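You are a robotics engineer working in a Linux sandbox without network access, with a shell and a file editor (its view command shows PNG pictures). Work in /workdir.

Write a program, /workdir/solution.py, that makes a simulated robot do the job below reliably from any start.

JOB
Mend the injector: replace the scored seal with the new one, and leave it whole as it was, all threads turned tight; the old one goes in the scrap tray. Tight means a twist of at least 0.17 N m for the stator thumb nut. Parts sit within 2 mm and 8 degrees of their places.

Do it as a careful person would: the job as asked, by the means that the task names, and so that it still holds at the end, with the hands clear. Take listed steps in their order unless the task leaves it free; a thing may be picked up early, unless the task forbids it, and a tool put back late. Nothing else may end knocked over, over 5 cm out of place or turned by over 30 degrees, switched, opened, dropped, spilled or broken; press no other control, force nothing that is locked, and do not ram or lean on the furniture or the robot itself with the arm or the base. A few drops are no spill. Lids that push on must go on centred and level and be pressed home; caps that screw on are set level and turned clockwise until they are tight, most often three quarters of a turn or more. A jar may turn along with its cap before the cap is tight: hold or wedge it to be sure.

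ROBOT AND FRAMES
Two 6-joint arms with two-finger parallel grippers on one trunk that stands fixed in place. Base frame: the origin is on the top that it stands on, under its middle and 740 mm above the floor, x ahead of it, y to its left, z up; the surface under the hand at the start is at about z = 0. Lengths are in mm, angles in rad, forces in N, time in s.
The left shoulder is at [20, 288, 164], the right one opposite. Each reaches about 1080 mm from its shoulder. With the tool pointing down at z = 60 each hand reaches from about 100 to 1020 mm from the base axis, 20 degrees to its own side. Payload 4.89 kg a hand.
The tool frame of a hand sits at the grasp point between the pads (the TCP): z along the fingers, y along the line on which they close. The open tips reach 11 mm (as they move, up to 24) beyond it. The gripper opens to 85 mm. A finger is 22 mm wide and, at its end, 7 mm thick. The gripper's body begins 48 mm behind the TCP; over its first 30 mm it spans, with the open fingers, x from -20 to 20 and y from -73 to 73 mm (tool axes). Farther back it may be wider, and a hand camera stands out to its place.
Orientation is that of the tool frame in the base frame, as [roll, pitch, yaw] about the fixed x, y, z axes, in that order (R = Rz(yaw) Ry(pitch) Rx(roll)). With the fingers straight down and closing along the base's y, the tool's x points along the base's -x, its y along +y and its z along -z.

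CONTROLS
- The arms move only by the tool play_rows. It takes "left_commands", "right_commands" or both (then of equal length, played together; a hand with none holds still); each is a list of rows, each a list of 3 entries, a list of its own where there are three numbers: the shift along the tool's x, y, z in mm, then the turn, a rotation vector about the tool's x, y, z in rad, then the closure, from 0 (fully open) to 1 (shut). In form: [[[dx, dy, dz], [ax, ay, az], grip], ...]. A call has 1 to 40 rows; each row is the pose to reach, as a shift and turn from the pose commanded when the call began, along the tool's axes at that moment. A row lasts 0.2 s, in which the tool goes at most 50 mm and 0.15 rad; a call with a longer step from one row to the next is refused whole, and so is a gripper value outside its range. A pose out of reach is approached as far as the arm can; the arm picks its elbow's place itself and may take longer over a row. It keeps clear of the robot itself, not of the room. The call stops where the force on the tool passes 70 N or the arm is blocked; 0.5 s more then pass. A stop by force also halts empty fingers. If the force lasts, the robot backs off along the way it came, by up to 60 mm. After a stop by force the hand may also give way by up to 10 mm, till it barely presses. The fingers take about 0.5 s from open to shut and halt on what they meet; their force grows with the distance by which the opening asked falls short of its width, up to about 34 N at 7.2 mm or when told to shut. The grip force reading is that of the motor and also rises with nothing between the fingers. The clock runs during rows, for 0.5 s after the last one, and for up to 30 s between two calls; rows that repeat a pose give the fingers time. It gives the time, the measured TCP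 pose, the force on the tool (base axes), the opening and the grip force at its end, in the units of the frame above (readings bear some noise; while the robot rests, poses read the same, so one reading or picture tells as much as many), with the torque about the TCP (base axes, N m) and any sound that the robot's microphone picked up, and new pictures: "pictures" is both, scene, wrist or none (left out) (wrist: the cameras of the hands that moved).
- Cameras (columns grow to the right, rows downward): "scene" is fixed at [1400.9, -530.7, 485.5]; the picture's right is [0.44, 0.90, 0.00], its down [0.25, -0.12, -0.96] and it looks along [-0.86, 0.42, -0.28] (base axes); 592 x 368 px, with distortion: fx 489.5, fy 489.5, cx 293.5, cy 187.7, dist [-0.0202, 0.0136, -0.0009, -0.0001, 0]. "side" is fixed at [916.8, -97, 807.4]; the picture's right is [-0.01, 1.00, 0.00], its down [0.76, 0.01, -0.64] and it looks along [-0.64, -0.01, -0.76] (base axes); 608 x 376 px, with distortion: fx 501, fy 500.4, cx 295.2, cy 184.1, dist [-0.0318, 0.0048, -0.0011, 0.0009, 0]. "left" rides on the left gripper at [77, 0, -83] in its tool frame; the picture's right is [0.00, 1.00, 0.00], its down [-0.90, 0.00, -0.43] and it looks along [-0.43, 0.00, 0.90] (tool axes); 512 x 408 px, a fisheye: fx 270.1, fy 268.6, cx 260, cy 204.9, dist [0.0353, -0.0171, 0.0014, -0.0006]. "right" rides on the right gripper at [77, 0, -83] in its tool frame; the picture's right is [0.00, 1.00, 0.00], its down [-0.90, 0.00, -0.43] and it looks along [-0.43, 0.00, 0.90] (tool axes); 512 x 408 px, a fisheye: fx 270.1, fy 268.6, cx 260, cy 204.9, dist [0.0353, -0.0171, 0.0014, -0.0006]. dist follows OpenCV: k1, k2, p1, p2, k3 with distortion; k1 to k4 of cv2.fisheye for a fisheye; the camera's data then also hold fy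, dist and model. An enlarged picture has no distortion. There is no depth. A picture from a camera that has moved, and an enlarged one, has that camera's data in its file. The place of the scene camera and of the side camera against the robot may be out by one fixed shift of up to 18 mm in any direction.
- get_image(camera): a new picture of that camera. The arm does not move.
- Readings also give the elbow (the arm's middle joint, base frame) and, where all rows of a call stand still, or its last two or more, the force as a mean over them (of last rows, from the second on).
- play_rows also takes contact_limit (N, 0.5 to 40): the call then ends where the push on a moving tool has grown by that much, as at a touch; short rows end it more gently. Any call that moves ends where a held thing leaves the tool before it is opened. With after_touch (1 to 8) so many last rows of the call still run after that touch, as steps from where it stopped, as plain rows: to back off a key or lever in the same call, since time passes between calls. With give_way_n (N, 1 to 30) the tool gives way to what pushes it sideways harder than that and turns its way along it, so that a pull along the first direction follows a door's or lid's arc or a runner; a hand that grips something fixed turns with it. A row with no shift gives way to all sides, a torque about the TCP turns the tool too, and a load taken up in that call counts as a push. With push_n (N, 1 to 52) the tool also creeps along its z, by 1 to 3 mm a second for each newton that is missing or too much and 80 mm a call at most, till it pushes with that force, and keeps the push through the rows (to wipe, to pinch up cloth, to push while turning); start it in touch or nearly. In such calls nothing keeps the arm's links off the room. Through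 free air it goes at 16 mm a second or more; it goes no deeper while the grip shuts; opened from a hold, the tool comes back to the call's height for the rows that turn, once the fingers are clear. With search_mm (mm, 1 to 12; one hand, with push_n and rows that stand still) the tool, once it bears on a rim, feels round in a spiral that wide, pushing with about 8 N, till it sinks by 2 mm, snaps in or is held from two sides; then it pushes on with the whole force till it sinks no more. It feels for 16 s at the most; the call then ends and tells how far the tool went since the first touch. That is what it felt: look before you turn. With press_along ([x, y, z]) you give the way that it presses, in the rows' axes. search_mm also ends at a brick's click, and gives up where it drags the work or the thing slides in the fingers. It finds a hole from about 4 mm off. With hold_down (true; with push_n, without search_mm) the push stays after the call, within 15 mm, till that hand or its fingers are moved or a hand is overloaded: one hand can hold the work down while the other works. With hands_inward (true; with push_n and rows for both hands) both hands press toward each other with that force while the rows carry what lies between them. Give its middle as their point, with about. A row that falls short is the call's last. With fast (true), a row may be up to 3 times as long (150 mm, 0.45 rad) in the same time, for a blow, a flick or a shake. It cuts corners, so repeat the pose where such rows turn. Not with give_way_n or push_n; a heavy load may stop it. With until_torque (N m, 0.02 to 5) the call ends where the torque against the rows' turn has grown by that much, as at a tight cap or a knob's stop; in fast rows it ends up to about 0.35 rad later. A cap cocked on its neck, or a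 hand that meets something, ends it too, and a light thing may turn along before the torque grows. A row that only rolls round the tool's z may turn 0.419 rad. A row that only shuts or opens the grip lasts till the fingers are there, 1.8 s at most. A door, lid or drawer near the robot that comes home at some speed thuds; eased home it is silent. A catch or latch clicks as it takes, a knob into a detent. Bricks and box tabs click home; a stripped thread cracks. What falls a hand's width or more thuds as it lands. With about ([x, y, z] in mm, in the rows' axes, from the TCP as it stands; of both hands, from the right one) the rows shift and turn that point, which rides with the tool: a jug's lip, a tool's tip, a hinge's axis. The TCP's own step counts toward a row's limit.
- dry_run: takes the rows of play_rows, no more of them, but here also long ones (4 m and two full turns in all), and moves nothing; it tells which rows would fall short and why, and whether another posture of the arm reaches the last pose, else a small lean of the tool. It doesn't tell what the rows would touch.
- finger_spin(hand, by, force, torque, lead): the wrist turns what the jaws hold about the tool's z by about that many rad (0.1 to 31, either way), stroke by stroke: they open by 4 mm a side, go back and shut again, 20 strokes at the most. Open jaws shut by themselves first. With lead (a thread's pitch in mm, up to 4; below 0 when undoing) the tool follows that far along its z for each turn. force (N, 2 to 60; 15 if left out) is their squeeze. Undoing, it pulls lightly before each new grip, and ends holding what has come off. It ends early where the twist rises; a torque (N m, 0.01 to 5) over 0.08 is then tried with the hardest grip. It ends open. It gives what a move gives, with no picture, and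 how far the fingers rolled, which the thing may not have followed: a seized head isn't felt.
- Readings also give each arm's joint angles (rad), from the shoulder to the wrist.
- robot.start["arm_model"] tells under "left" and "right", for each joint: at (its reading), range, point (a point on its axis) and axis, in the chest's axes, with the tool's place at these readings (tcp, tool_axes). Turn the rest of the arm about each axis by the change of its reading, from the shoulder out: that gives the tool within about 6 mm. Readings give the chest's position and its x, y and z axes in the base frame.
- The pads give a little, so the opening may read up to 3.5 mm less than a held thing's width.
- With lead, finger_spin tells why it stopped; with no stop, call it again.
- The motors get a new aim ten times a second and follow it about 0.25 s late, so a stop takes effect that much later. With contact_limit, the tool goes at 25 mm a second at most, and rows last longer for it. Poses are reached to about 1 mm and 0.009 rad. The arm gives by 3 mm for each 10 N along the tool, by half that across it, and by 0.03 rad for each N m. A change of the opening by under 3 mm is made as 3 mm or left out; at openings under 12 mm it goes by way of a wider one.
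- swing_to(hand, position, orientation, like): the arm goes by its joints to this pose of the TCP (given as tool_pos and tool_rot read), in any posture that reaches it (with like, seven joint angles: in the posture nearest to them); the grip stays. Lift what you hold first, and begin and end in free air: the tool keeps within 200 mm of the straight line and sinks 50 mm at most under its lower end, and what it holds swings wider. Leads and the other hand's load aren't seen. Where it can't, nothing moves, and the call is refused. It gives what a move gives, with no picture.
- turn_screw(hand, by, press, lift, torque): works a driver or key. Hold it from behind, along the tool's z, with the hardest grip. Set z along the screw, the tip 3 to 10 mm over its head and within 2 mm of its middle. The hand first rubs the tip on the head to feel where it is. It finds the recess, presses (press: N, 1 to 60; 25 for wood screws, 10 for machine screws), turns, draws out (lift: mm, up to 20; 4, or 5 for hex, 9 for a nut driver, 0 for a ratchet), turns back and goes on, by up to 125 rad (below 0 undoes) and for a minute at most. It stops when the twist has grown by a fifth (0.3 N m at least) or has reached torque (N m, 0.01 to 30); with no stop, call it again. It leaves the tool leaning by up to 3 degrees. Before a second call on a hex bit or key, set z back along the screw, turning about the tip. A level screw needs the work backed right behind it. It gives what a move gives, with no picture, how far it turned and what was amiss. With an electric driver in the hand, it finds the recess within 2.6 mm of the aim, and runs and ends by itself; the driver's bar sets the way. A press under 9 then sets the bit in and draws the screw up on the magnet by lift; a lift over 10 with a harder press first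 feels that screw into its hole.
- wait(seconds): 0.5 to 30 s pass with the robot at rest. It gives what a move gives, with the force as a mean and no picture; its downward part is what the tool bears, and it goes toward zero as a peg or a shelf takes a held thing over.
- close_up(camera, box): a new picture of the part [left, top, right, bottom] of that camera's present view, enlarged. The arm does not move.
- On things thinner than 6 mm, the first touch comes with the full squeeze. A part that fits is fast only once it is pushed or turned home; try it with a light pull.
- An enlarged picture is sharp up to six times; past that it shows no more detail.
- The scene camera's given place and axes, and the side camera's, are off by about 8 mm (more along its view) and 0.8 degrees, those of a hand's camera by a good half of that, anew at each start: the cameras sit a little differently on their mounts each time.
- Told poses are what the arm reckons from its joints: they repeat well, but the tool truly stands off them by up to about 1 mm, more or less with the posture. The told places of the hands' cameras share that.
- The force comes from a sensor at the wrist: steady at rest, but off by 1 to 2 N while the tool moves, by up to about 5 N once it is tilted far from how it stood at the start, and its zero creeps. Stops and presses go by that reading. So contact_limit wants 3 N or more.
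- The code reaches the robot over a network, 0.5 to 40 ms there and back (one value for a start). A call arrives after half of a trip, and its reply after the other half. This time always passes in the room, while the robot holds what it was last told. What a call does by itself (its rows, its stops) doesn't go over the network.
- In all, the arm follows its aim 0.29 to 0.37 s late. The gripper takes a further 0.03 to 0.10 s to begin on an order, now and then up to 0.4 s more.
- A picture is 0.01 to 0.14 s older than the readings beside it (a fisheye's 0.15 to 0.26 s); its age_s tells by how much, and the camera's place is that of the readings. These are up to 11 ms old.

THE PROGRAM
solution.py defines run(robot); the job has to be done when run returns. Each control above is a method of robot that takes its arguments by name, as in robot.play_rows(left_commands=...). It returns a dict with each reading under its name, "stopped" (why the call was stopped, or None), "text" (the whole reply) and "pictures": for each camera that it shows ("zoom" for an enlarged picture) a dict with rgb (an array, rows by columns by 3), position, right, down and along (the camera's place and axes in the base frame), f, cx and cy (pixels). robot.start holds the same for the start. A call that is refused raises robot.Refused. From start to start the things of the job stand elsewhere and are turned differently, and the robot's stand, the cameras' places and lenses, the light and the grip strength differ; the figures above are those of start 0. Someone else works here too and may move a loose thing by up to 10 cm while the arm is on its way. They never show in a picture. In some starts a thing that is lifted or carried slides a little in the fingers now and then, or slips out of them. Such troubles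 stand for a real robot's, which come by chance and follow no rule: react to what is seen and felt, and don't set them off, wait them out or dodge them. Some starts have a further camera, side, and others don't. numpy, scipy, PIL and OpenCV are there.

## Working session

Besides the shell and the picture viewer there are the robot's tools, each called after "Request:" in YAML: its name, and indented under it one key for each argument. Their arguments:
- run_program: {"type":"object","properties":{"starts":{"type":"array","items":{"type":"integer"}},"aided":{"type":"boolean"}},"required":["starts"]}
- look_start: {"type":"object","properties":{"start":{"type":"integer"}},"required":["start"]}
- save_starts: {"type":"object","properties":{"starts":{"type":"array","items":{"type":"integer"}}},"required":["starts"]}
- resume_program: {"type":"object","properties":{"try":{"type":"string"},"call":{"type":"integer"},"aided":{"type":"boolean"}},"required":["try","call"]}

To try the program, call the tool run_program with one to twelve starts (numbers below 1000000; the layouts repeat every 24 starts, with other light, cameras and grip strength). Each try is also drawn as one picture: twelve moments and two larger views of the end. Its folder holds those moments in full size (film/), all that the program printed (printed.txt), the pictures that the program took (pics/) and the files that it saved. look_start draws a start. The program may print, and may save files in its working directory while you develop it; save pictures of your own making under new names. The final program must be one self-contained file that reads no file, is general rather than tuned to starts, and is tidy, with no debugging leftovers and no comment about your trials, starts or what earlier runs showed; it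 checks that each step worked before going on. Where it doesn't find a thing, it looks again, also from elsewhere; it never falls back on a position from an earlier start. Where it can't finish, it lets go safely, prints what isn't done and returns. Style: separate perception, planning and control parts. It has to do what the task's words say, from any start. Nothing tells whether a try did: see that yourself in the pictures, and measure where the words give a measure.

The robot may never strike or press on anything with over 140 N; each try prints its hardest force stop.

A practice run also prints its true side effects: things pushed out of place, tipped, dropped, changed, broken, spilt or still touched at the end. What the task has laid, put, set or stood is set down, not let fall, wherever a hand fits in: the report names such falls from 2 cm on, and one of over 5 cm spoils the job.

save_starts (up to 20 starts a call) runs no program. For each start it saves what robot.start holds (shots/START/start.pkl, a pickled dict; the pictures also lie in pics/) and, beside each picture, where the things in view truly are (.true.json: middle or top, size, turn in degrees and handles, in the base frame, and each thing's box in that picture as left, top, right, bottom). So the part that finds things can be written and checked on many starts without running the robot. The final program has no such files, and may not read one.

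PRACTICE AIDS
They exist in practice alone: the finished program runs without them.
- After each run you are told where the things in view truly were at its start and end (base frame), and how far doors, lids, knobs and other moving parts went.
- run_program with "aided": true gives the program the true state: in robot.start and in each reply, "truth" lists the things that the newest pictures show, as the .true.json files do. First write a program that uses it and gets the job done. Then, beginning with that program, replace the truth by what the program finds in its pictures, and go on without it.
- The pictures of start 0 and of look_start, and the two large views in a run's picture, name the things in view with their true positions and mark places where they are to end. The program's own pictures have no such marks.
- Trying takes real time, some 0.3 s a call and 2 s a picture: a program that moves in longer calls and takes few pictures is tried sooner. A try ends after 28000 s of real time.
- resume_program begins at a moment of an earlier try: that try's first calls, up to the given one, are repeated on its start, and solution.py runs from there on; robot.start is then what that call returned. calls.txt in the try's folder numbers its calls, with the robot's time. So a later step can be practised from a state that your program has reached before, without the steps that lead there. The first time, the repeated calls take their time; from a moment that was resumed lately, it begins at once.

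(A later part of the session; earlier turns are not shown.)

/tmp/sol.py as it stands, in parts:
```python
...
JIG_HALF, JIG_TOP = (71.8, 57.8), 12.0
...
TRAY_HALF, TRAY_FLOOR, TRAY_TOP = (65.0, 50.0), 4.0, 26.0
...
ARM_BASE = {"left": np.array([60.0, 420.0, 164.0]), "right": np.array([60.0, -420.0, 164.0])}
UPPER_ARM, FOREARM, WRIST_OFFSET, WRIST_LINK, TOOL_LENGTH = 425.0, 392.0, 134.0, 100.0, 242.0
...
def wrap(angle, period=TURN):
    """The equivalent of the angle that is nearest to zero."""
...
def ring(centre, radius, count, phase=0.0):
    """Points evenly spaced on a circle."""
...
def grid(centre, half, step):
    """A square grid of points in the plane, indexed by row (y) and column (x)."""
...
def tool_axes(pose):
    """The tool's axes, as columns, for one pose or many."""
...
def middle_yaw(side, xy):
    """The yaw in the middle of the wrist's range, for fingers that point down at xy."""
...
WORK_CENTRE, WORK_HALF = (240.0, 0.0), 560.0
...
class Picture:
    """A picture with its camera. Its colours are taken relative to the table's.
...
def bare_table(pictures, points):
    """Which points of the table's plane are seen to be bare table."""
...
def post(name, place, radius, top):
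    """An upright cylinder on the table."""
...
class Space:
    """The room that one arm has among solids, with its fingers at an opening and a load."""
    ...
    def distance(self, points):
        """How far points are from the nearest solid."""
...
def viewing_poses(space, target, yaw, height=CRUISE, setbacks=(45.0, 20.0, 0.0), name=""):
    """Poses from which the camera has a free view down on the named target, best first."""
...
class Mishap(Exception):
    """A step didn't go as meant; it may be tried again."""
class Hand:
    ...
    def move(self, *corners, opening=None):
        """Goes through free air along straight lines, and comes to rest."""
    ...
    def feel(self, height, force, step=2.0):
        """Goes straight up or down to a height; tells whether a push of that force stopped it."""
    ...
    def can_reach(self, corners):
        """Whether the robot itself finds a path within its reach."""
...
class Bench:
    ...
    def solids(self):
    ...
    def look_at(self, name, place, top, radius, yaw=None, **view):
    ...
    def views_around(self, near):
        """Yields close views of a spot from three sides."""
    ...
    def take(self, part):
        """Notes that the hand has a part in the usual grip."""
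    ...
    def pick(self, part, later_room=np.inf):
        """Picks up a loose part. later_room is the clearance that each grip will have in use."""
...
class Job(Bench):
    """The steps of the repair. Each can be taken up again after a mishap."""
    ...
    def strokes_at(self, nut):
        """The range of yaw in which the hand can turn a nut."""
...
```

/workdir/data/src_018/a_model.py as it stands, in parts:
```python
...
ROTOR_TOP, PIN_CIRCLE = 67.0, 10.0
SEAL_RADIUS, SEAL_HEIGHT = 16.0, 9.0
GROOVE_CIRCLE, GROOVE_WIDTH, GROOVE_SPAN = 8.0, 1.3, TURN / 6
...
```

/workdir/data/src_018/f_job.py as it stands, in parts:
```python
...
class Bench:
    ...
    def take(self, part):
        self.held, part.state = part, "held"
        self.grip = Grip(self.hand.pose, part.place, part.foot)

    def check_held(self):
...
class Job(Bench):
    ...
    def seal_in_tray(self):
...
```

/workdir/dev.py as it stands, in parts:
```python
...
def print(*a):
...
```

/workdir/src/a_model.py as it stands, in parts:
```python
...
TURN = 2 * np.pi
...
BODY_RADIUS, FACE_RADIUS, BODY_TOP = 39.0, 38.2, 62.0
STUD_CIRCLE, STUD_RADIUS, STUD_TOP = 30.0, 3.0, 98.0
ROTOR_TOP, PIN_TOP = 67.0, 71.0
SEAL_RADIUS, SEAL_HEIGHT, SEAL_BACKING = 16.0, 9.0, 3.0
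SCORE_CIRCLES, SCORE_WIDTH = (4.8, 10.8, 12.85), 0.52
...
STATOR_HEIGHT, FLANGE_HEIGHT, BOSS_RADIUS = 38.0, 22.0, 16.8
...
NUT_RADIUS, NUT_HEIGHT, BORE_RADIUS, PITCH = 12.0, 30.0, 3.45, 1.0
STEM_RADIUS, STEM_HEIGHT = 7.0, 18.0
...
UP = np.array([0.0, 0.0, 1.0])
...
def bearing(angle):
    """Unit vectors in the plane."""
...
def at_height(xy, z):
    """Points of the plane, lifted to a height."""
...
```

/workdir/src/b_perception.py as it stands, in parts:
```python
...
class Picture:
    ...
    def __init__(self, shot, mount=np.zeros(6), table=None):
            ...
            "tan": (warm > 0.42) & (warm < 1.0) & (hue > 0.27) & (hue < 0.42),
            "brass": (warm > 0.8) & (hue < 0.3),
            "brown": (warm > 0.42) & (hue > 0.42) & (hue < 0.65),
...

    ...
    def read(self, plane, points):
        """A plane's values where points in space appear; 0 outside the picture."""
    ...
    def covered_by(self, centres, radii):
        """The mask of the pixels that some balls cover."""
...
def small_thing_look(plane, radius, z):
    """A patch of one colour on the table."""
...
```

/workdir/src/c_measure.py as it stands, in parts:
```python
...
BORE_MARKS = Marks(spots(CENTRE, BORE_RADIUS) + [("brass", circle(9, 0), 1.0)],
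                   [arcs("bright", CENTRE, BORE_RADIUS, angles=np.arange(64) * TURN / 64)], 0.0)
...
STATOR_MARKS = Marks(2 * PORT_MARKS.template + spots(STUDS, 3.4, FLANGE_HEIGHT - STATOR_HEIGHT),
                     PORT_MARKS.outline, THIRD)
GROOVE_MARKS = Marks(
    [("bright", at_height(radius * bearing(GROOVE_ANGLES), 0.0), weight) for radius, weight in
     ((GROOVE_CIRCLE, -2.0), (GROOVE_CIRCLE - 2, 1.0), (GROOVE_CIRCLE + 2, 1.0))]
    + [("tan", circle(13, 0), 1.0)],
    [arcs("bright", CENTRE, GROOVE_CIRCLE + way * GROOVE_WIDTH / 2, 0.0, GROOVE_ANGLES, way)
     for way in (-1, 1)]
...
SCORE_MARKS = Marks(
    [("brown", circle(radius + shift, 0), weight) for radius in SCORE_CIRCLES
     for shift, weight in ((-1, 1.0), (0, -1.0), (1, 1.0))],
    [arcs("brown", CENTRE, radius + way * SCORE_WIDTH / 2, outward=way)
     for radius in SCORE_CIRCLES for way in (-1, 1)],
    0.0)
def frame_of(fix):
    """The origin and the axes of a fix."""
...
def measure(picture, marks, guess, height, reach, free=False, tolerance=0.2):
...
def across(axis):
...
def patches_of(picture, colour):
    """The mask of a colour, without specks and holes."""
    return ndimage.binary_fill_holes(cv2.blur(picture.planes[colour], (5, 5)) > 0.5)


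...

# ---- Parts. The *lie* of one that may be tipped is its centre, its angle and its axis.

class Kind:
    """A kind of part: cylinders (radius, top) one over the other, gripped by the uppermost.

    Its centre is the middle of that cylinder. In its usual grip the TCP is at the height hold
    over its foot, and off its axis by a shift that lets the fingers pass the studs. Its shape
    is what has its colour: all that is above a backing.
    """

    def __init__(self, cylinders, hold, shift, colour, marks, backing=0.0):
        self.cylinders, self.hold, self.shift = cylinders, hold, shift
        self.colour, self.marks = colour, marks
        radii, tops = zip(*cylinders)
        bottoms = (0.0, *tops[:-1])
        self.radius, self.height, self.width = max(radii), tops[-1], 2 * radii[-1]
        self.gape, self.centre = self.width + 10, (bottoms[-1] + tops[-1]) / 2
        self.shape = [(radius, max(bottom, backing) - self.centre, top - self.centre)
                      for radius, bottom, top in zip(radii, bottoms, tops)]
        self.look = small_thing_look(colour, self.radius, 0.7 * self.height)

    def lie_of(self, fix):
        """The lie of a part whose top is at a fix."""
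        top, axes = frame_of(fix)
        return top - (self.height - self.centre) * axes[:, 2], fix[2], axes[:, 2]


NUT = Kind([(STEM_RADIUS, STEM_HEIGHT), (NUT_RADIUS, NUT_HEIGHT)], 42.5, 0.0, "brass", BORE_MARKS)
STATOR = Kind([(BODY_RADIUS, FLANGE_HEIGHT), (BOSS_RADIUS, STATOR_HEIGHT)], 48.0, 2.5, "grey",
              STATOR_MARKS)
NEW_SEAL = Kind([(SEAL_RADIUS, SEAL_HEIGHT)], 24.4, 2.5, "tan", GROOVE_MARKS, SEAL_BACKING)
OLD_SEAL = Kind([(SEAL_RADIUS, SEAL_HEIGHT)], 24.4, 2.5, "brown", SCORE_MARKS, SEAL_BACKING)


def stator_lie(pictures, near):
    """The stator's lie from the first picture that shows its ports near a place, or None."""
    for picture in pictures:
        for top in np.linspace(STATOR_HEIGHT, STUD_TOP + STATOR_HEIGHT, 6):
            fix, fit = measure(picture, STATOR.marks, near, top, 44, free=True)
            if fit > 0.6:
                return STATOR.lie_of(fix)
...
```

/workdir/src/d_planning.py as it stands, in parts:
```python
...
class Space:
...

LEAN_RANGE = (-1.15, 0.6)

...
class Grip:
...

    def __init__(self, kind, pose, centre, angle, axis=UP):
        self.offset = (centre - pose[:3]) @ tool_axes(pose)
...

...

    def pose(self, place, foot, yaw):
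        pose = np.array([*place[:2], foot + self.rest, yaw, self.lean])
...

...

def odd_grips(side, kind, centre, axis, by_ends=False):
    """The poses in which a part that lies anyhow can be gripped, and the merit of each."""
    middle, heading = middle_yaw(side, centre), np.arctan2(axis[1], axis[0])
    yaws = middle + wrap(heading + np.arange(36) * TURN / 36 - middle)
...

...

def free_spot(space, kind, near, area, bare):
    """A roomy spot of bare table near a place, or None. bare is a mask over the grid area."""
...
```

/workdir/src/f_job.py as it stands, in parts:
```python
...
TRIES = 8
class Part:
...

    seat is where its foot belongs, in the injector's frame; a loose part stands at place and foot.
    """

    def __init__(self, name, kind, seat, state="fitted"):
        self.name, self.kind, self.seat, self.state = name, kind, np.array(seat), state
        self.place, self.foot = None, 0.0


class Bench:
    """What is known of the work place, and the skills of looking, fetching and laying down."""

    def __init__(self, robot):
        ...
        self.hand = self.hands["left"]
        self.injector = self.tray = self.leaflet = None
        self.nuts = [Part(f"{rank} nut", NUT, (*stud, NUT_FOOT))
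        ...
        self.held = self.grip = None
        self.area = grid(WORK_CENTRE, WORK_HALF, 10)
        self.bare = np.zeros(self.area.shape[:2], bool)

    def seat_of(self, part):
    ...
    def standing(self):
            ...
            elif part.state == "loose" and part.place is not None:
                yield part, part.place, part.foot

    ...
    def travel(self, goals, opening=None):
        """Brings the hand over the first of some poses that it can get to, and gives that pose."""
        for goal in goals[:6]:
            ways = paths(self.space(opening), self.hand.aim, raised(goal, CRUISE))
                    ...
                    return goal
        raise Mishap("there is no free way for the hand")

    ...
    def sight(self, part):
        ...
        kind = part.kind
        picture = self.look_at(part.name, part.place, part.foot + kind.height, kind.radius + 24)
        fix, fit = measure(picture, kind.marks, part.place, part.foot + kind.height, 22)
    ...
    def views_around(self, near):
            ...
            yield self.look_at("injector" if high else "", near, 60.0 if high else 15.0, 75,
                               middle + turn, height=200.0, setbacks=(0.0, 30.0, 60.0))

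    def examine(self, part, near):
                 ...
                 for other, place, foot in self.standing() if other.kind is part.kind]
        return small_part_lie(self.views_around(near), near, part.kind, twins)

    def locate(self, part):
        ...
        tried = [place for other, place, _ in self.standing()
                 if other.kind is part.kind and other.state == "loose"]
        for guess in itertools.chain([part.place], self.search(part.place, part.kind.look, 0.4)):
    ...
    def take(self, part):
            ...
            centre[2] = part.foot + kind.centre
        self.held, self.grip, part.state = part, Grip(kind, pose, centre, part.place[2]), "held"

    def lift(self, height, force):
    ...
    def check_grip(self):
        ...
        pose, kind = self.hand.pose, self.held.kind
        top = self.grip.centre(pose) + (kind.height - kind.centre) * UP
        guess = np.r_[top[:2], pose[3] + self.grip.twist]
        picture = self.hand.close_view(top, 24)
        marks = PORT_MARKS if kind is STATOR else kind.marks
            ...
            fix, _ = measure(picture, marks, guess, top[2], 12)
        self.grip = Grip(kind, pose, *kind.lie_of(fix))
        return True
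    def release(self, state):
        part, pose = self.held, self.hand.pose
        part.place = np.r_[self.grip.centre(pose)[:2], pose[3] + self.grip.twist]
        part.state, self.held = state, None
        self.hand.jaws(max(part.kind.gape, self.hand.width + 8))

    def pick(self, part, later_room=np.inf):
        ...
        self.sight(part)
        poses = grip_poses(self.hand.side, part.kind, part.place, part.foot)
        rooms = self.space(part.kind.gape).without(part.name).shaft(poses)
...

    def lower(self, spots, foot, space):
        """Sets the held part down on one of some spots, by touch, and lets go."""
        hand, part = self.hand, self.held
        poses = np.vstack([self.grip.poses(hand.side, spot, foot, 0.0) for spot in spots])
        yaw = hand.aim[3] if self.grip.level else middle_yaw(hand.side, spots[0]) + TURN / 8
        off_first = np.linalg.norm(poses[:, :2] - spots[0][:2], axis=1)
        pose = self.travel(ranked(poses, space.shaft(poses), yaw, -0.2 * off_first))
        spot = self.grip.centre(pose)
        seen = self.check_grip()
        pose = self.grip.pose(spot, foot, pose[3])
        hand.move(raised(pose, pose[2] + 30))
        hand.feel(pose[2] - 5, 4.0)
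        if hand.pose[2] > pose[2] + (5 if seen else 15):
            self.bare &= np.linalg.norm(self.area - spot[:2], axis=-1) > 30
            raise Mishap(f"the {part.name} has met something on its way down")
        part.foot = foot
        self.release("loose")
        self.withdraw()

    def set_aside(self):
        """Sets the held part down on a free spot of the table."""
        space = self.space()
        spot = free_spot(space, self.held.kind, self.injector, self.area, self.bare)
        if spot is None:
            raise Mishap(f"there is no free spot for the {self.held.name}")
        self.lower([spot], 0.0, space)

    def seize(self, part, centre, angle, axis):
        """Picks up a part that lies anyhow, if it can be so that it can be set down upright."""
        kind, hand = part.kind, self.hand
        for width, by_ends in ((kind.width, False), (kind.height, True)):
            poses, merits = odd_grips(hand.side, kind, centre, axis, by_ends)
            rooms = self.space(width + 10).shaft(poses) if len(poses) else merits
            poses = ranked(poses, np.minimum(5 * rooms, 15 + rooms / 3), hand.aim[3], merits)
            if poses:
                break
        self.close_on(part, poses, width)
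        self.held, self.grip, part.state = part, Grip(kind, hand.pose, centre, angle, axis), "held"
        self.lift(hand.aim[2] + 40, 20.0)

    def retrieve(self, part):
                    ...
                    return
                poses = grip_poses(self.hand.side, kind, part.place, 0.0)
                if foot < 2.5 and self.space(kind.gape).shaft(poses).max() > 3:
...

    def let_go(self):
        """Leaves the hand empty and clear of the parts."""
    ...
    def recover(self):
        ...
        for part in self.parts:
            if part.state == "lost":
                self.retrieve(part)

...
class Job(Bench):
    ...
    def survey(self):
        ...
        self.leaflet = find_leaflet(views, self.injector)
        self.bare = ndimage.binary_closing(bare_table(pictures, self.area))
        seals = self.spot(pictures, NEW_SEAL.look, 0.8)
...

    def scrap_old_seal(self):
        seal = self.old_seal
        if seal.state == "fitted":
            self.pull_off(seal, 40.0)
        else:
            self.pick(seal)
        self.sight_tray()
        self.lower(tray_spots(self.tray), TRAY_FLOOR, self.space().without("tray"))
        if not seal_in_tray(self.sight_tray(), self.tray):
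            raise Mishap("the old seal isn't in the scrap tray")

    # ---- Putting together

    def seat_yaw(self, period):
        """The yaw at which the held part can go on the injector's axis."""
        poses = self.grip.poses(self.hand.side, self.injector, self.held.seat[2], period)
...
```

View /tmp/m.png

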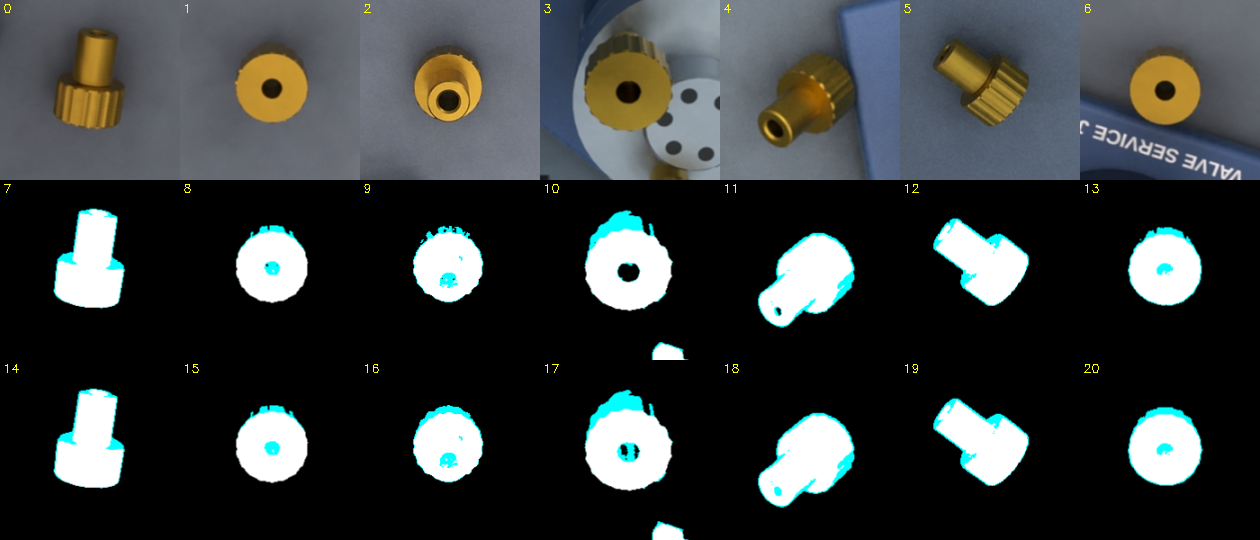

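```bash
cd /workdir && cat > /tmp/e7.py <<'EOF'
import sys,re; sys.path.insert(0,'tools')
from ed import sub
sub('src/b_perception.py','''            "brass": (warm''','''            "yellowish": (warm > 0.3) & (yellow > 0.06),
            "brass": (warm''')
sub('src/c_measure.py','''    """The mask of a colour, without specks and holes."""
    return ndimage.binary_fill_holes(cv2.blur(picture.planes[colour], (5, 5)) > 0.5)
''','''    """The mask of a colour, with its dull fringes and without specks and holes."""
    mask = picture.planes[colour]
    fringes = picture.planes["yellowish"] * (cv2.blur(mask, (31, 31)) > 0.05)
    return ndimage.binary_fill_holes(cv2.blur(np.maximum(mask, fringes), (5, 5)) > 0.5)
''')
sub('src/a_model.py','SEAL_RADIUS, SEAL_HEIGHT, SEAL_BACKING = 16.0, 9.0, 3.0','SEAL_RADIUS, SEAL_HEIGHT = 16.0, 9.0')
s=open('src/c_measure.py').read()
a=s.index('# ---- Parts. The')
s=s[:a]+'''# ---- Parts

class Kind:
    """A kind of part: cylinders (radius, top) one over the other, gripped by the uppermost.

    Its centre is the middle of that cylinder. In its usual grip the TCP is at the height hold
    over its foot, and off its axis by a shift that lets the fingers pass the studs.
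    """

    def __init__(self, cylinders, hold, shift, colour, marks):
        self.cylinders, self.hold, self.shift = cylinders, hold, shift
        self.colour, self.marks = colour, marks
        radii, tops = zip(*cylinders)
        bottoms = (0.0, *tops[:-1])
        self.radius, self.height, self.width = max(radii), tops[-1], 2 * radii[-1]
        self.gape, self.centre = self.width + 10, (bottoms[-1] + tops[-1]) / 2
        self.shape = [(radius, bottom - self.centre, top - self.centre)
                      for radius, bottom, top in zip(radii, bottoms, tops)]
        self.look = small_thing_look(colour, self.radius, 0.7 * self.height)
        # The centre's height when it rests upright, on its side and upside down.
        self.rests = (self.centre, self.radius, self.height - self.centre)


NUT = Kind([(STEM_RADIUS, STEM_HEIGHT), (NUT_RADIUS, NUT_HEIGHT)], 42.5, 0.0, "brass", BORE_MARKS)
STATOR = Kind([(BODY_RADIUS, FLANGE_HEIGHT), (BOSS_RADIUS, STATOR_HEIGHT)], 48.0, 2.5, "grey",
              STATOR_MARKS)
NEW_SEAL = Kind([(SEAL_RADIUS, SEAL_HEIGHT)], 24.4, 2.5, "tan", GROOVE_MARKS)
OLD_SEAL = Kind([(SEAL_RADIUS, SEAL_HEIGHT)], 24.4, 2.5, "brown", SCORE_MARKS)

# How a part lies that may be tipped; the axis points to its top.
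Lie = namedtuple("Lie", "centre angle axis")


def lie_of(kind, fix):
    """The lie of a part whose top is at a fix."""
    top, axes = frame_of(fix)
    return Lie(top - kind.rests[2] * axes[:, 2], fix[2], axes[:, 2])


def at_rest(kind, lie):
    """The nearest way for a part to rest on the table, if it lies close to one."""
    tip = np.arccos(np.clip(lie.axis[2], -1, 1)) / (TURN / 4)
    quarters = round(tip)
    if abs(tip - quarters) > 0.23 or lie.centre[2] > kind.rests[quarters] + 4:
        return lie
    level = at_height(bearing(np.arctan2(lie.axis[1], lie.axis[0])), 0.0)
    return Lie(at_height(lie.centre, kind.rests[quarters]), lie.angle, (UP, level, -UP)[quarters])


def triangulate(pictures, marks, guess, height):
    """The fix of marks near a guess, from the pictures that show them; None if none does."""
    fixes, planes, gaps, point = [], [], [], at_height(guess, height)
    for picture in pictures:
        fix, fit = measure(picture, marks, guess, height, 8, free=True)
        if fit > 0.7:
            origin, _ = frame_of(fix)
            fixes.append(fix)
            planes.append(across(origin - picture.position))
            gaps.append(planes[-1] @ (origin - point))
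    if not fixes:
        return None
    x, y, z = point + np.linalg.lstsq(np.vstack(planes), np.concatenate(gaps), rcond=0.05)[0]
    return np.r_[x, y, fixes[0][2], z, np.mean(fixes, axis=0)[4:]]


def stator_lie(pictures, near):
    """The stator's lie from the first picture that shows its ports near a place, or None."""
    for picture in pictures:
        for top in np.linspace(STATOR_HEIGHT, STUD_TOP + STATOR_HEIGHT, 6):
            fix, fit = measure(picture, STATOR.marks, near, top, 44, free=True)
            if fit > 0.6:
                return lie_of(STATOR, fix)
    return None


def small_part_lie(pictures, near, kind, twins, last_axis):
    """The lie of a nut or seal near a place, or None.

    twins are the centres of others like it. A seal on its edge is taken to face as it last did.
    """
    views = []
    for picture in pictures:
        others = picture.covered_by(twins, [kind.radius + 4] * len(twins))
        views.append((picture, patches_of(picture, kind.colour) & ~others))
        blob = find_blob(views, near, 45)
        if blob is None:
            return None
    centre, axis, fit = fit_shape(views, kind.shape, blob)
    if fit < 0.65:
        return None
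    if abs(axis[2]) < 0.8:
        return Lie(centre, near[2], axis if kind is NUT or axis @ last_axis > 0 else -axis)
    axis *= np.sign(axis[2])
    x, y, top = centre + kind.rests[2] * axis
    fix = triangulate([picture for picture, _ in views], kind.marks, np.r_[x, y, near[2]], top)
    if fix is None or abs(fix[3] - top) > 8:
        return Lie(centre, near[2], -axis)
    return lie_of(kind, fix)


'''
open('src/c_measure.py','w').write(s)
EOF
python3 /tmp/e7.py
cat > tools/t_lie.py <<'EOF'
import sys;sys.path.insert(0,'tools')
from ld import *;load(globals())
_f=fit_shape;last=[None]
def fit_shape(*a): last[0]=_f(*a); return last[0]
for i,(k,c) in enumerate(cases().items()):
    if not eval(sys.argv[1]): continue
    kind=globals()[c['kind']];l=small_part_lie(case_pics(globals(),c),np.r_[c['blob'][:2],0],kind,[],UP)
    print(k[0][-2:],k[1],c['kind'][:3],'sil %.1f'%last[0][0][2],last[0][1],'%.2f'%last[0][2],'->',l and (l.centre[2].round(1),l.axis,at_rest(kind,l).axis[2]))
EOF
(python3 tools/t_lie.py "c['kind']=='NUT'" > /tmp/a.txt &  python3 tools/t_lie.py "c['kind']!='NUT' and (i%3==0 or c['blob'][2]>40)" > /tmp/b.txt; wait); cat /tmp/a.txt /tmp/b.txt | sed 's/np.float64//g; s/array//; s/  */ /g'
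```

```text
37 367 NUT sil 11.8 [ 0.24 -0.97 -0.07] 0.94 -> ((11.8), ([ 0.24, -0.97, -0.07]), (0.0))
37 392 NUT sil 11.8 [-0.1 1. -0.02] 0.97 -> ((11.8), ([-0.1 , 1. , -0.02]), (0.0))
37 418 NUT sil 25.1 [0.02 0. 1. ] 0.96 -> ((24.3), ([0.01, 0.01, 1. ]), (1.0))
37 443 NUT sil 12.6 [0.18 0.98 0. ] 0.96 -> ((12.6), ([0.18, 0.98, 0. ]), (0.0))
37 468 NUT sil 25.1 [0. 0.04 1. ] 0.96 -> ((24.5), ([0.01, 0.01, 1. ]), (1.0))
37 495 NUT sil 14.1 [0.19 0.93 0.31] 0.96 -> ((14.1), ([0.19, 0.93, 0.31]), (0.0))
37 521 NUT sil 24.7 [ 0.01 -0.02 1. ] 0.96 -> ((24.2), ([0.01, 0. , 1. ]), (1.0))
37 546 NUT sil 12.3 [ 0.17 0.98 -0.02] 0.96 -> ((12.3), ([ 0.17, 0.98, -0.02]), (0.0))
39 64 NUT sil 113.9 [ 0. -0.01 1. ] 0.86 -> ((113.8), ([-0.02, -0. , 1. ]), (0.9998008691547066))
40 67 NUT sil 10.3 [ 0.92 -0.39 -0.03] 0.96 -> ((10.3), ([ 0.92, -0.39, -0.03]), (0.0))
40 93 NUT sil 23.6 [-0.01 0.05 1. ] 0.96 -> ((23.2), ([0.01, 0.02, 1. ]), (1.0))
41 100 NUT sil 8.9 [0.03 0.02 1. ] 0.95 -> ((8.9), ([-0.03, -0.02, -1. ]), (-1.0))
41 126 NUT sil 12.7 [ 0.01 -1. -0.03] 0.94 -> ((12.7), ([ 0.01, -1. , -0.03]), (0.0))
41 151 NUT sil 13.1 [ 0. 1. -0.01] 0.94 -> ((13.1), ([ 0. , 1. , -0.01]), (0.0))
41 178 NUT sil 25.7 [-0.01 0.05 1. ] 0.95 -> ((24.9), ([-0.01, 0.02, 1. ]), (1.0))
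42 65 NUT sil 24.3 [0.06 0. 1. ] 0.95 -> ((23.8), ([-0.02, 0.02, 1. ]), (1.0))
43 120 NUT sil 24.9 [-0.01 0.01 1. ] 0.96 -> ((24.6), ([-0. , -0.01, 1. ]), (1.0))
43 145 NUT sil 11.9 [-0.9 0.42 -0.06] 0.95 -> ((11.9), ([-0.9 , 0.42, -0.06]), (0.0))
43 176 NUT sil 12.2 [ 0.2 0.62 -0.76] 0.95 -> ((12.2), ([ 0.2 , 0.62, -0.76]), (-0.7631672440718629))
43 205 NUT sil 12.3 [ 0.91 -0.41 -0.05] 0.92 -> ((12.3), ([ 0.91, -0.41, -0.05]), (0.0))
43 231 NUT sil 25.8 [-0.01 -0.04 1. ] 0.95 -> ((25.3), ([ 0.01, -0.01, 1. ]), (1.0))
43 258 NUT sil 11.9 [-0.9 0.42 -0.06] 0.94 -> ((11.9), ([-0.9 , 0.42, -0.06]), (0.0))
43 283 NUT sil 25.8 [0. 0.04 1. ] 0.95 -> ((25.0), ([-0.01, 0. , 1. ]), (1.0))
43 308 NUT sil 11.6 [-0.91 0.41 -0.05] 0.94 -> ((11.6), ([-0.91, 0.41, -0.05]), (0.0))
43 676 NUT sil 13.8 [ 0.27 0.89 -0.38] 0.94 -> ((13.8), ([ 0.27, 0.89, -0.38]), (-0.3785911044822626))
43 701 NUT sil 12.7 [ 0.95 -0.1 0.29] 0.95 -> ((12.7), ([ 0.95, -0.1 , 0.29]), (0.0))
43 728 NUT sil 11.9 [-0.91 0.4 -0.07] 0.95 -> ((11.9), ([-0.91, 0.4 , -0.07]), (0.0))
43 753 NUT sil 11.9 [ 0.91 -0.41 -0.01] 0.95 -> ((11.9), ([ 0.91, -0.41, -0.01]), (0.0))
43 778 NUT sil 11.9 [ 0.71 0.71 -0.02] 0.94 -> ((11.9), ([ 0.71, 0.71, -0.02]), (0.0))
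43 803 NUT sil 11.5 [-0.72 -0.69 -0.03] 0.96 -> ((11.5), ([-0.72, -0.69, -0.03]), (0.0))
43 828 NUT sil 11.2 [-0.92 0.39 -0.06] 0.95 -> ((11.2), ([-0.92, 0.39, -0.06]), (0.0))
39 209 OLD sil 75.2 [-0.35 0.26 0.9 ] 0.93 -> ((75.2), ([ 0.35, -0.26, -0.9 ]), (-0.8986515113332021))
39 283 OLD sil 6.2 [-0.13 0.36 0.92] 0.95 -> ((6.2), ([ 0.13, -0.36, -0.92]), (-0.9226313688465114))
39 356 OLD sil 5.5 [-0.05 0.38 0.92] 0.95 -> ((5.5), ([ 0.05, -0.38, -0.92]), (-0.9238231037264356))
39 458 NEW sil 74.5 [0.31 0.09 0.95] 0.96 -> ((72.8), ([-0.01, -0.02, 1. ]), (0.999805933771015))
39 485 NEW sil 6.6 [-0.07 0.23 0.97] 0.98 -> ((4.6), ([0.01, 0. , 1. ]), (1.0))
40 261 OLD sil 3.2 [0.04 0.32 0.95] 0.96 -> ((3.2), ([-0.04, -0.32, -0.95]), (-1.0))
40 340 OLD sil 4.0 [-0. 0.32 0.95] 0.96 -> ((4.0), ([ 0. , -0.32, -0.95]), (-1.0))
40 456 NEW sil 4.4 [ 0.02 -0. 1. ] 0.96 -> ((4.4), ([-0.02, 0. , -1. ]), (-1.0))
40 536 NEW sil 12.2 [-0.83 -0.55 0.01] 0.76 -> ((12.2), ([-0.83, -0.55, 0.01]), (0.0))
40 616 NEW sil 4.0 [-0.15 -0.09 0.98] 0.98 -> ((4.0), ([ 0.15, 0.09, -0.98]), (-1.0))
40 707 NEW sil 13.4 [ 0.82 0.57 -0.01] 0.76 -> ((13.4), ([-0.82, -0.57, 0.01]), (0.0))
40 785 NEW sil 4.4 [-0.18 -0.11 0.98] 0.98 -> ((4.4), ([ 0.18, 0.11, -0.98]), (-1.0))
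40 865 NEW sil 12.2 [-0.64 -0.77 0. ] 0.77 -> ((12.2), ([ 0.64, 0.77, -0. ]), (0.0))
40 953 NEW sil 4.0 [-0.2 -0.06 0.98] 0.98 -> ((4.0), ([ 0.2 , 0.06, -0.98]), (-1.0))
40 1033 NEW sil 4.0 [-0.08 -0. 1. ] 0.98 -> ((4.0), ([ 0.08, 0. , -1. ]), (-1.0))
40 1123 NEW sil 12.2 [-0.85 -0.53 0. ] 0.75 -> ((12.2), ([ 0.85, 0.53, -0. ]), (0.0))
40 1205 NEW sil 4.8 [-0. 0.14 0.99] 0.98 -> ((4.8), ([ 0. , -0.14, -0.99]), (-1.0))
40 1282 NEW sil 11.5 [0.85 0.52 0. ] 0.76 -> ((11.5), ([-0.85, -0.52, -0. ]), (0.0))
41 251 OLD sil 74.1 [0.52 0.31 0.8 ] 0.94 -> ((74.1), ([-0.52, -0.31, -0.8 ]), (-0.800071946315957))
41 326 OLD sil 7.0 [ 0.28 -0.23 0.93] 0.95 -> ((7.0), ([-0.28, 0.23, -0.93]), (-0.9314928656652446))
41 403 OLD sil 6.6 [0.12 0.32 0.94] 0.95 -> ((6.6), ([-0.12, -0.32, -0.94]), (-1.0))
42 168 OLD sil 4.8 [ 0.29 -0.1 0.95] 0.95 -> ((4.8), ([-0.29, 0.1 , -0.95]), (-1.0))
43 427 NEW sil 77.1 [ 0.33 -0.04 0.94] 0.96 -> ((75.8), ([ 0.01, -0.01, 1. ]), (0.9999579026175802))
43 452 NEW sil 7.0 [ 0.27 -0.03 0.96] 0.97 -> ((4.8), ([-0. , -0.01, 1. ]), (1.0))
43 528 NEW sil 7.0 [ 0.31 -0.06 0.95] 0.97 -> ((5.0), ([0. , 0.01, 1. ]), (1.0))
```

```bash
cd /workdir && cat > /tmp/e8.py <<'EOF'
import sys,re; sys.path.insert(0,'tools')
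from ed import sub
def cut(f,a,b,new):
    s=open(f).read(); i=s.index(a); j=s.index(b,i) if b else len(s); open(f,'w').write(s[:i]+new+s[j:])
sub('src/c_measure.py','''    quarters = round(tip)
    if abs(tip - quarters) > 0.23 or''','''    quarters, doubt = round(tip), 0.12 if kind is NUT else 0.3
    if abs(tip - quarters) > doubt or''')
sub('src/c_measure.py','''        return Lie(centre, near[2], axis if kind is NUT or axis @ last_axis > 0 else -axis)
''','''        axis = axis if kind is NUT or axis @ last_axis > 0 else -axis
        return at_rest(kind, Lie(centre, near[2], axis))
''')
sub('src/c_measure.py','return Lie(centre, near[2], -axis)','return at_rest(kind, Lie(centre, near[2], -axis))')
sub('src/d_planning.py','LEAN_RANGE = (-1.15, 0.6)','LEAN_RANGE = (-1.36, 0.6)')
cut('src/d_planning.py','    def __init__(self, kind, pose, centre, angle','    def pose(self, place','''    def __init__(self, kind, pose, lie):
        axes = tool_axes(pose)
        self.offset, self.axis = (lie.centre - pose[:3]) @ axes, lie.axis @ axes
        self.twist = lie.angle - pose[3]
        lean, self.quarters = righting(pose, lie.axis)
        self.lean = lean if abs(lean) > 0.04 else 0.0
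        self.rest = kind.rests[self.quarters]
        self.level = not (self.quarters or self.lean)
        size = min(kind.radius, 12.0)
        self.load = [(*(self.offset + (size - kind.centre) * self.axis + [*xy, 0.0]), size)
                     for xy in ring((0, 0), kind.radius - size, 8)]

    def lie(self, pose):
        axes = tool_axes(pose)
        return Lie(pose[:3] + axes @ self.offset, pose[3] + self.twist, axes @ self.axis)

''')
cut('src/d_planning.py','def odd_grips','    middle, heading','''def odd_grips(side, kind, lie, by_ends=False):
    """The poses in which a part that lies anyhow can be gripped, and the merit of each."""
    centre, _, axis = lie
''')
cut('src/d_planning.py','def free_spot',None,'''class Table:
    """Where the table has been seen to be bare."""

    STEP = 10

    def __init__(self, pictures):
        self.area = grid(WORK_CENTRE, WORK_HALF, self.STEP)
        bare = ndimage.binary_closing(bare_table(pictures, self.area))
        self.margins = self.STEP * ndimage.distance_transform_edt(bare)

    def margin(self, points):
        """How far the bare table reaches round each of some points."""
        cells = (np.asarray(points)[..., :2] - self.area[0, 0]) / self.STEP
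        return ndimage.map_coordinates(self.margins, [cells[..., 1], cells[..., 0]], order=1)

    def strike_out(self, point):
        self.margins = np.minimum(self.margins, np.linalg.norm(self.area - point[:2], axis=-1))

    def free_spots(self, space, kind, near):
        """Spots for a part, those first that are near a place and have room all round."""
        spots = self.area[::2, ::2].reshape(-1, 2)
        margins = self.margin(spots) - kind.radius
        costs = np.linalg.norm(spots - near[:2], axis=1) - np.minimum(margins, 60)
        chosen = [index for index in np.argsort(costs) if margins[index] > 15][:400]
        if not chosen:
            return []
        poses = np.array([rolled(space.side, [*spots[index], kind.hold], 6) for index in chosen])
        rooms = np.minimum(space.clearance(poses), space.clearance(raised(poses, CRUISE)))
        costs = costs[chosen] - 4 * np.minimum(rooms.min(axis=1), 40)
        return [spots[chosen[index]] for index in np.argsort(costs) if rooms[index].max() >= 5]

    def landings(self, space, grip, spots, foot, yaw):
        """Yields poses that set a gripped part down, spot by spot.

        A hand that leans far stays over bare table, and a part that isn't upright yet is left
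        so that the next grip can turn it further.
        """
        for spot in spots:
            poses, middle = grip.poses(space.side, spot, foot, 0.0), middle_yaw(space.side, spot)
            rooms = space.shaft(poses)
            if abs(grip.lean) > LEAN_RANGE[1] and not foot:
                behind = np.multiply.outer((120, TOOL_LENGTH), tool_axes(poses)[..., 2])
                rooms = np.minimum(rooms, self.margin(poses[:, :3] - behind).min(axis=0) - 45)
            if grip.quarters and not foot:
                x, y, _ = (tool_axes(poses) @ grip.axis).T
                again = [[*spot[:2], grip.rest + 18, middle + turn, 0.5]
                         for turn in wrap(np.arctan2(y, x) - middle)]
                rooms = np.minimum(rooms, space.shaft(again) - 10)
            yield from ranked(poses, rooms, yaw if grip.level else middle)[:2]


''')
f='src/f_job.py'
sub(f,'''a loose part stands at place and foot.
''','''a loose part stands at place and foot.
    axis is the way its top last pointed.
''')
sub(f,'self.place, self.foot = None, 0.0','self.place, self.foot, self.axis = None, 0.0, UP')
sub(f,'self.injector = self.tray = self.leaflet = None','self.injector = self.tray = self.leaflet = self.table = None')
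sub(f,'''        self.area = grid(WORK_CENTRE, WORK_HALF, 10)
        self.bare = np.zeros(self.area.shape[:2], bool)
''','')
sub(f,'self.bare = ndimage.binary_closing(bare_table(pictures, self.area))','self.table = Table(pictures)')
cut(f,'        for goal in goals[:6]:','        raise Mishap("there is no free way','''        failed = []
        for goal in goals:
            if any(np.all(np.abs(goal - other) < [25, 25, 25, 0.25, 0.1]) for other in failed):
                continue
            ways = paths(self.space(opening), self.hand.aim, raised(goal, CRUISE))
            for corners in itertools.islice(ways, 4):
                if self.hand.can_reach([*corners, goal]):
                    self.hand.move(*corners, opening=opening)
                    return goal
            failed.append(goal)
            if len(failed) == TRIES:
                break
''')
sub(f,'setbacks=(0.0, 30.0, 60.0))','setbacks=(-25.0, 0.0, 35.0))')
sub(f,'near, part.kind, twins)','near, part.kind, twins, part.axis)')
sub(f,'''        self.held, self.grip, part.state = part, Grip(kind, pose, centre, part.place[2]), "held"
''','''        self.held, part.state = part, "held"
        self.grip = Grip(kind, pose, Lie(centre, part.place[2], UP))
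''')
sub(f,'''        top = self.grip.centre(pose) + (kind.height - kind.centre) * UP
        guess = np.r_[top[:2], pose[3] + self.grip.twist]
''','''        centre, angle, _ = self.grip.lie(pose)
        top, guess = centre + kind.rests[2] * UP, np.r_[centre[:2], angle]
''')
sub(f,'*kind.lie_of(fix))','lie_of(kind, fix))')
sub(f,'''        part, pose = self.held, self.hand.pose
        part.place = np.r_[self.grip.centre(pose)[:2], pose[3] + self.grip.twist]
        part.state, self.held = state, None
''','''        part, self.held = self.held, None
        part.note(state, self.grip.lie(self.hand.pose))
''')
sub(f,'''

class Bench:''','''
    def note(self, state, lie):
        self.state, self.place, self.axis = state, np.r_[lie.centre[:2], lie.angle], lie.axis


class Bench:''')
cut(f,'    def lower(self','    def let_go','''    def lower(self, spots, foot, space):
        """Sets the held part down on one of some spots, by touch, and lets go."""
        hand, part = self.hand, self.held
        pose = self.travel(self.table.landings(space, self.grip, spots, foot, hand.aim[3]))
        spot = self.grip.lie(pose).centre
        seen = self.check_grip()
        pose = self.grip.pose(spot, foot, pose[3])
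        hand.move(raised(pose, pose[2] + 30))
        hand.feel(pose[2] - 5, 4.0)
        if hand.pose[2] > pose[2] + (5 if seen else 15):
            self.table.strike_out(spot)
            raise Mishap(f"the {part.name} has met something on its way down")
        self.release("loose")
        self.withdraw()

    def set_aside(self):
        """Sets the held part down on a free spot of the table."""
        space = self.space()
        self.lower(self.table.free_spots(space, self.held.kind, self.injector), 0.0, space)

    def seize(self, part, lie):
        """Picks up a part that lies anyhow, if it can be so that it can be set down upright."""
        kind, hand = part.kind, self.hand
        for width, by_ends in ((kind.width, False), (kind.height, True)):
            poses, merits = odd_grips(hand.side, kind, lie, by_ends)
            rooms = self.space(width + 10).shaft(poses) if len(poses) else merits
            poses = ranked(poses, np.minimum(5 * rooms, 15 + rooms / 3), hand.aim[3], merits)
            if poses:
                break
        self.close_on(part, poses, width)
        self.held, self.grip, part.state = part, Grip(kind, hand.pose, lie), "held"
        self.lift(hand.aim[2] + 40, 20.0)

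    def state_of(self, part, lie):
        """Whether a part that lies so is fitted, loose and ready to be picked up, or still lost."""
        kind, foot = part.kind, lie.centre[2] - part.kind.centre
        if lie.axis[2] < np.cos(0.12):
            return "lost"
        if (np.linalg.norm(lie.centre[:2] - self.seat_of(part)[:2]) < 2.5
                and abs(foot - part.seat[2]) < (10 if kind is NUT else 3.2)):
            return "fitted"
        poses = grip_poses(self.hand.side, kind, np.r_[lie.centre[:2], lie.angle], 0.0)
        return "loose" if foot < 3 and np.median(self.space(kind.gape).shaft(poses)) > 3 else "lost"

    def retrieve(self, part):
        """Finds a lost part and, unless it is on its seat, gets it to stand ready on the table."""
        self.sight_injector()
        for _ in range(TRIES):
            lie = self.locate(part)
            part.note(self.state_of(part, lie), lie)
            if part.state != "lost":
                return
            self.seize(part, lie)
            self.set_aside()
            part.state = "lost"
        raise Mishap(f"the {part.name} can't be stood up")

''')
sub(f,"a loose part stands at place and foot.\n    axis is the way its top last pointed.\n","place is where it last was, and\n    axis the way its top then pointed. A loose part stands upright on the table.\n")
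sub(f,'self.place, self.foot, self.axis = None, 0.0, UP','self.place, self.axis = None, UP')
sub(f,'yield part, part.place, part.foot','yield part, part.place, 0.0')
s=open(f).read(); s=s.replace('part.foot + kind.','kind.').replace('part.place, part.foot)','part.place, 0.0)'); open(f,'w').write(s)
sub(f,'''            if part.state == "lost":
                self.retrieve(part)''','''            if part.state == "lost" and part is not self.old_seal:
                self.retrieve(part)''')
cut(f,'    def scrap_old_seal','    # ---- Putting together','''    def scrap_old_seal(self):
        seal = self.old_seal
        if seal.state == "fitted":
            self.pull_off(seal, 40.0)
        elif not seal_in_tray(self.sight_tray(), self.tray):
            seal.state = "lost"
            self.seize(seal, self.locate(seal), 40.0)
        else:
            return
        self.sight_tray()
        self.lower(tray_spots(self.tray), TRAY_FLOOR, self.space().without("tray"))
        if not seal_in_tray(self.sight_tray(), self.tray):
            raise Mishap("the old seal isn't in the scrap tray")

''')
sub(f,'def seize(self, part, lie):','def seize(self, part, lie, force=20.0):')
sub(f,'hand.aim[2] + 40, 20.0)','hand.aim[2] + 40, force)')
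sub(f,'if other.kind is part.kind and other.state == "loose"]','if other.kind is part.kind and other.state == "loose"]')
open('tools/ed.py','a').write('''def cut(f,a,b,new):
    f='/workdir/'+f; s=open(f).read(); i=s.index(a); j=s.index(b,i) if b else len(s); open(f,'w').write(s[:i]+new+s[j:])
''')
EOF
python3 /tmp/e8.py; python3 tools/lint.py; grep -n "foot" src/f_job.py | head -30; python3 -c "
import sys;sys.path.insert(0,'tools')
from ld import *
p,t,l,st=survey(24);print(type(p),p.keys() if hasattr(p,'keys') else len(p),t.keys(),[k for k in l if 'left' in k])
for s in range(24,48):
    t=survey(s)[1]; print(s,[(k[:8],np.round(v.get('centre',[0,0])[:2]).astype(int).tolist()) for k,v in t.items() if not re.search('seal|stator|scrap|inject|leaflet',k) and np.hypot(*(np.array(v.get('centre',[0,0])[:2])-[200,0]))<650],end='; ')"
```

```text
unused globals []
unused members []
unknown members {'STEP'}
11:    seat is where its foot belongs, in the injector's frame; place is where it last was, and
42:        """The parts whose whereabouts are known, each with its place and the height of its foot."""
53:        for part, place, foot in self.standing():
55:            solids += [post(name, place, radius, foot + top) for radius, top in part.kind.cylinders]
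194:        twins = [at_height(place, foot + other.kind.centre - 4)
195:                 for other, place, foot in self.standing() if other.kind is part.kind]
276:    def lower(self, spots, foot, space):
279:        pose = self.travel(self.table.landings(space, self.grip, spots, foot, hand.aim[3]))
282:        pose = self.grip.pose(spot, foot, pose[3])
311:        kind, foot = part.kind, lie.centre[2] - part.kind.centre
315:                and abs(foot - part.seat[2]) < (10 if kind is NUT else 3.2)):
318:        return "loose" if foot < 3 and np.median(self.space(kind.gape).shaft(poses)) > 3 else "lost"
<class 'dict'> dict_keys(['scene', 'right', 'left', 'side']) dict_keys(['new seal', 'valve stator', 'stator thumb nut', 'scrap', 'leaflet', 'scrap tray', 'injector body', 'amber bottle']) ['left_tool_pos', 'left_tool_rot', 'left_ft_force', 'left_mean force', 'left_wrist_torque', 'left_grip_width', 'left_grip_force', 'left_joint angles', 'left_elbow']
24 []; 25 []; 26 []; 27 [('lint fre', [746, -221])]; 28 []; 29 []; 30 []; 31 []; 32 []; 33 []; 34 []; 35 [('amber bo', [722, 289])]; 36 []; 37 []; 38 [('amber bo', [663, 248])]; 39 []; 40 []; 41 []; 42 []; 43 [('amber bo', [709, 308])]; 44 [('amber bo', [624, 317])]; 45 [('amber bo', [619, 304])]; 46 []; 47 []; 
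```

```bash
cd /workdir && cat > tools/mc.py <<'EOF'
"offline Monte-Carlo of the planning: kinematic hand, true places instead of pictures. mc.py layouts what n"
import sys,time,copy,collections;sys.path.insert(0,'/workdir/tools')
from ld import *;load(globals())
pl=lambda t:np.array([*t.get('centre',t.get('top'))[:2],np.radians(t['yaw'])])
_Hand=Hand
class Hand(_Hand):
    def __init__(s,robot,side):
        h=_Hand(robot,side);s.side,s.aim,s.aim_axes,s.opening,s.mount,s.shot,s.w=side,h.aim,h.aim_axes,85.,np.zeros(6),robot.pics[side],85.
    pose=property(lambda s:s.aim.copy());axes=property(lambda s:s.aim_axes);width=property(lambda s:s.w);holds=True
    def _play(s,rows,**k): return None
    def jaws(s,o): s.opening=o;s.w=o+10
    def feel(s,h,f,step=2): s.aim[2]=h+(5 if f==4 else 0);return False
    def can_reach(s,c): return True
    def wide_view(s): return Picture(s.shot)
class R: pass
class J(Job):
    def check_grip(s): return True
    def sight_injector(s,yaw=None): s.look_at('injector',s.injector,JIG_TOP,100,yaw)
    def sight_tray(s): s.travel(viewing_poses(s.space(),at_height(s.tray,TRAY_TOP),s.hand.aim[3],name='tray'))
    def sight(s,p): s.look_at(p.name,p.place,p.kind.height,30)
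    def calibrate_camera(s): s.hand.mount=np.ones(6)*1e-6; s.hand.jaws(42); s.sight_injector()
    def examine(s,part,near):
        list(s.views_around(near));s.n+=1;return s.true
    def search(s,*a): yield np.r_[s.true.centre[:2],0.]
    def release(s,state):
        k=s.held.kind;l=s.grip.lie(s.hand.pose);s.true=at_rest(k,l);Job.release(s,state)
Hand.close_view=lambda *a:None
def base(n):
    p,t,l,st=survey(n);r=R();r.start=dict(st,pictures=p);r.pics=p;j=J(r);j.survey();j.injector=pl(t['valve stator']);j.tray=pl(t['scrap']);j.new_seal.place=pl(t['new seal'])
    for h in j.hands.values(): h.shot=None
    j.calibrate_camera();return j
def strip(j,k):
    for p in j.parts[:k]:
        j.sight_injector();p.place=j.seat_of(p)
        if p.kind is NUT:
            lo,hi=j.strokes_at(p);j.close_on(p,[np.r_[p.place[:2],126.5,hi,0]],24);j.take(p);j.withdraw()
        else: j.pull_off(p,20)
        if p is j.old_seal: j.sight_tray();j.lower(tray_spots(j.tray),TRAY_FLOOR,j.space().without('tray'))
        else: j.set_aside()
def sample(j,part,c,lo,hi,rng):
    part.state='lost';sp=Space('left',j.solids()+[post('b',b,80,100) for b in ARM_BASE.values()])
    for _ in range(1000):
        q=c[:2]+rng.uniform(lo,hi)*bearing(rng.uniform(0,TURN))
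        if sp.distance(at_height(q,3.))>part.kind.radius+(6 if part.kind is NUT else 2) and q[0]>-60: return q
if __name__=='__main__':
  tot=collections.Counter()
  for n in eval(sys.argv[1]):
    j0=base(n);rng=np.random.default_rng(n);j1=copy.deepcopy(j0);strip(j1,5)
    for what in sys.argv[2].split(','):
      for i in range(int(sys.argv[3])):
        j=copy.deepcopy(j0 if what=='drop' else j1,{id(k):k for k in(NUT,STATOR,NEW_SEAL,OLD_SEAL)});j.n=0
        for p,k in zip(j.parts,(NUT,NUT,NUT,STATOR,OLD_SEAL,NEW_SEAL)): p.kind=k
        part={'seal':j.new_seal,'flip':j.new_seal,'stator':j.stator}.get(what) or j.nuts[i%3]
        if what=='drop': part.place=j.seat_of(part)
        q=sample(j,part,part.place,*{'drop':(60,180),'flip':(0,60)}.get(what,(40,100)),rng)
        quarters={'flip':2,'nut':i%2,'drop':(1,1,2,0)[i%4]}.get(what,0)
        j.true=Lie(at_height(q,part.kind.rests[quarters]),rng.uniform(0,6),(UP,at_height(bearing(rng.uniform(0,TURN)),0.),-UP)[quarters]);t0=time.process_time();first=j.true
        try:
            j.retrieve(part);j.pick(part);j.sight_injector();[j.strokes_at(x) for x in j.nuts];tot[what,'ok']+=1;tot[what,'looks']+=j.n
        except Mishap as e:
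            import traceback;tot[what,'bad']+=1
            print(n,j.hand.side,what,first.centre.round(),first.axis.round(1),j.n,str(e)[:22],'<'.join(f.name for f in traceback.extract_tb(e.__traceback__)[::-1][1:4]),'%.0fs'%(time.process_time()-t0),flush=True)
  print(sorted(tot.items()))
EOF
sed -i 's/j1=copy.deepcopy(j0);strip/j1=copy.deepcopy(j0,{id(k):k for k in(NUT,STATOR,NEW_SEAL,OLD_SEAL)});strip/' tools/mc.py
cat > tools/mc2 <<'EOF'
#!/bin/bash
cd /workdir; export OMP_NUM_THREADS=1 OPENBLAS_NUM_THREADS=1
python3 tools/mc.py "range(24,48,2)" $1 $2 > /tmp/mc_a.txt 2>&1 & python3 tools/mc.py "range(25,48,2)" $1 $2 > /tmp/mc_b.txt 2>&1; wait
EOF
chmod +x tools/mc2; time OMP_NUM_THREADS=1 python3 tools/mc.py "[45]" seal,drop,nut,flip,stator 3
```

```text
45 left drop [ 393. -118.    6.] [-0. -0. -1.] 1 there is no free way f lower<set_aside<retrieve 10s
45 left flip [ 269. -263.    4.] [-0. -0. -1.] 1 there is no free way f lower<set_aside<retrieve 7s
45 left flip [ 252. -311.    4.] [-0. -0. -1.] 1 there is no free way f lower<set_aside<retrieve 7s
45 left flip [ 250. -349.    4.] [-0. -0. -1.] 1 there is no free way f lower<set_aside<retrieve 8s
[(('drop', 'bad'), 1), (('drop', 'looks'), 4), (('drop', 'ok'), 2), (('flip', 'bad'), 3), (('nut', 'looks'), 4), (('nut', 'ok'), 3), (('seal', 'looks'), 4), (('seal', 'ok'), 3), (('stator', 'looks'), 5), (('stator', 'ok'), 3)]
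real	0m51.030s
user	0m47.986s
sys	0m3.005s
```

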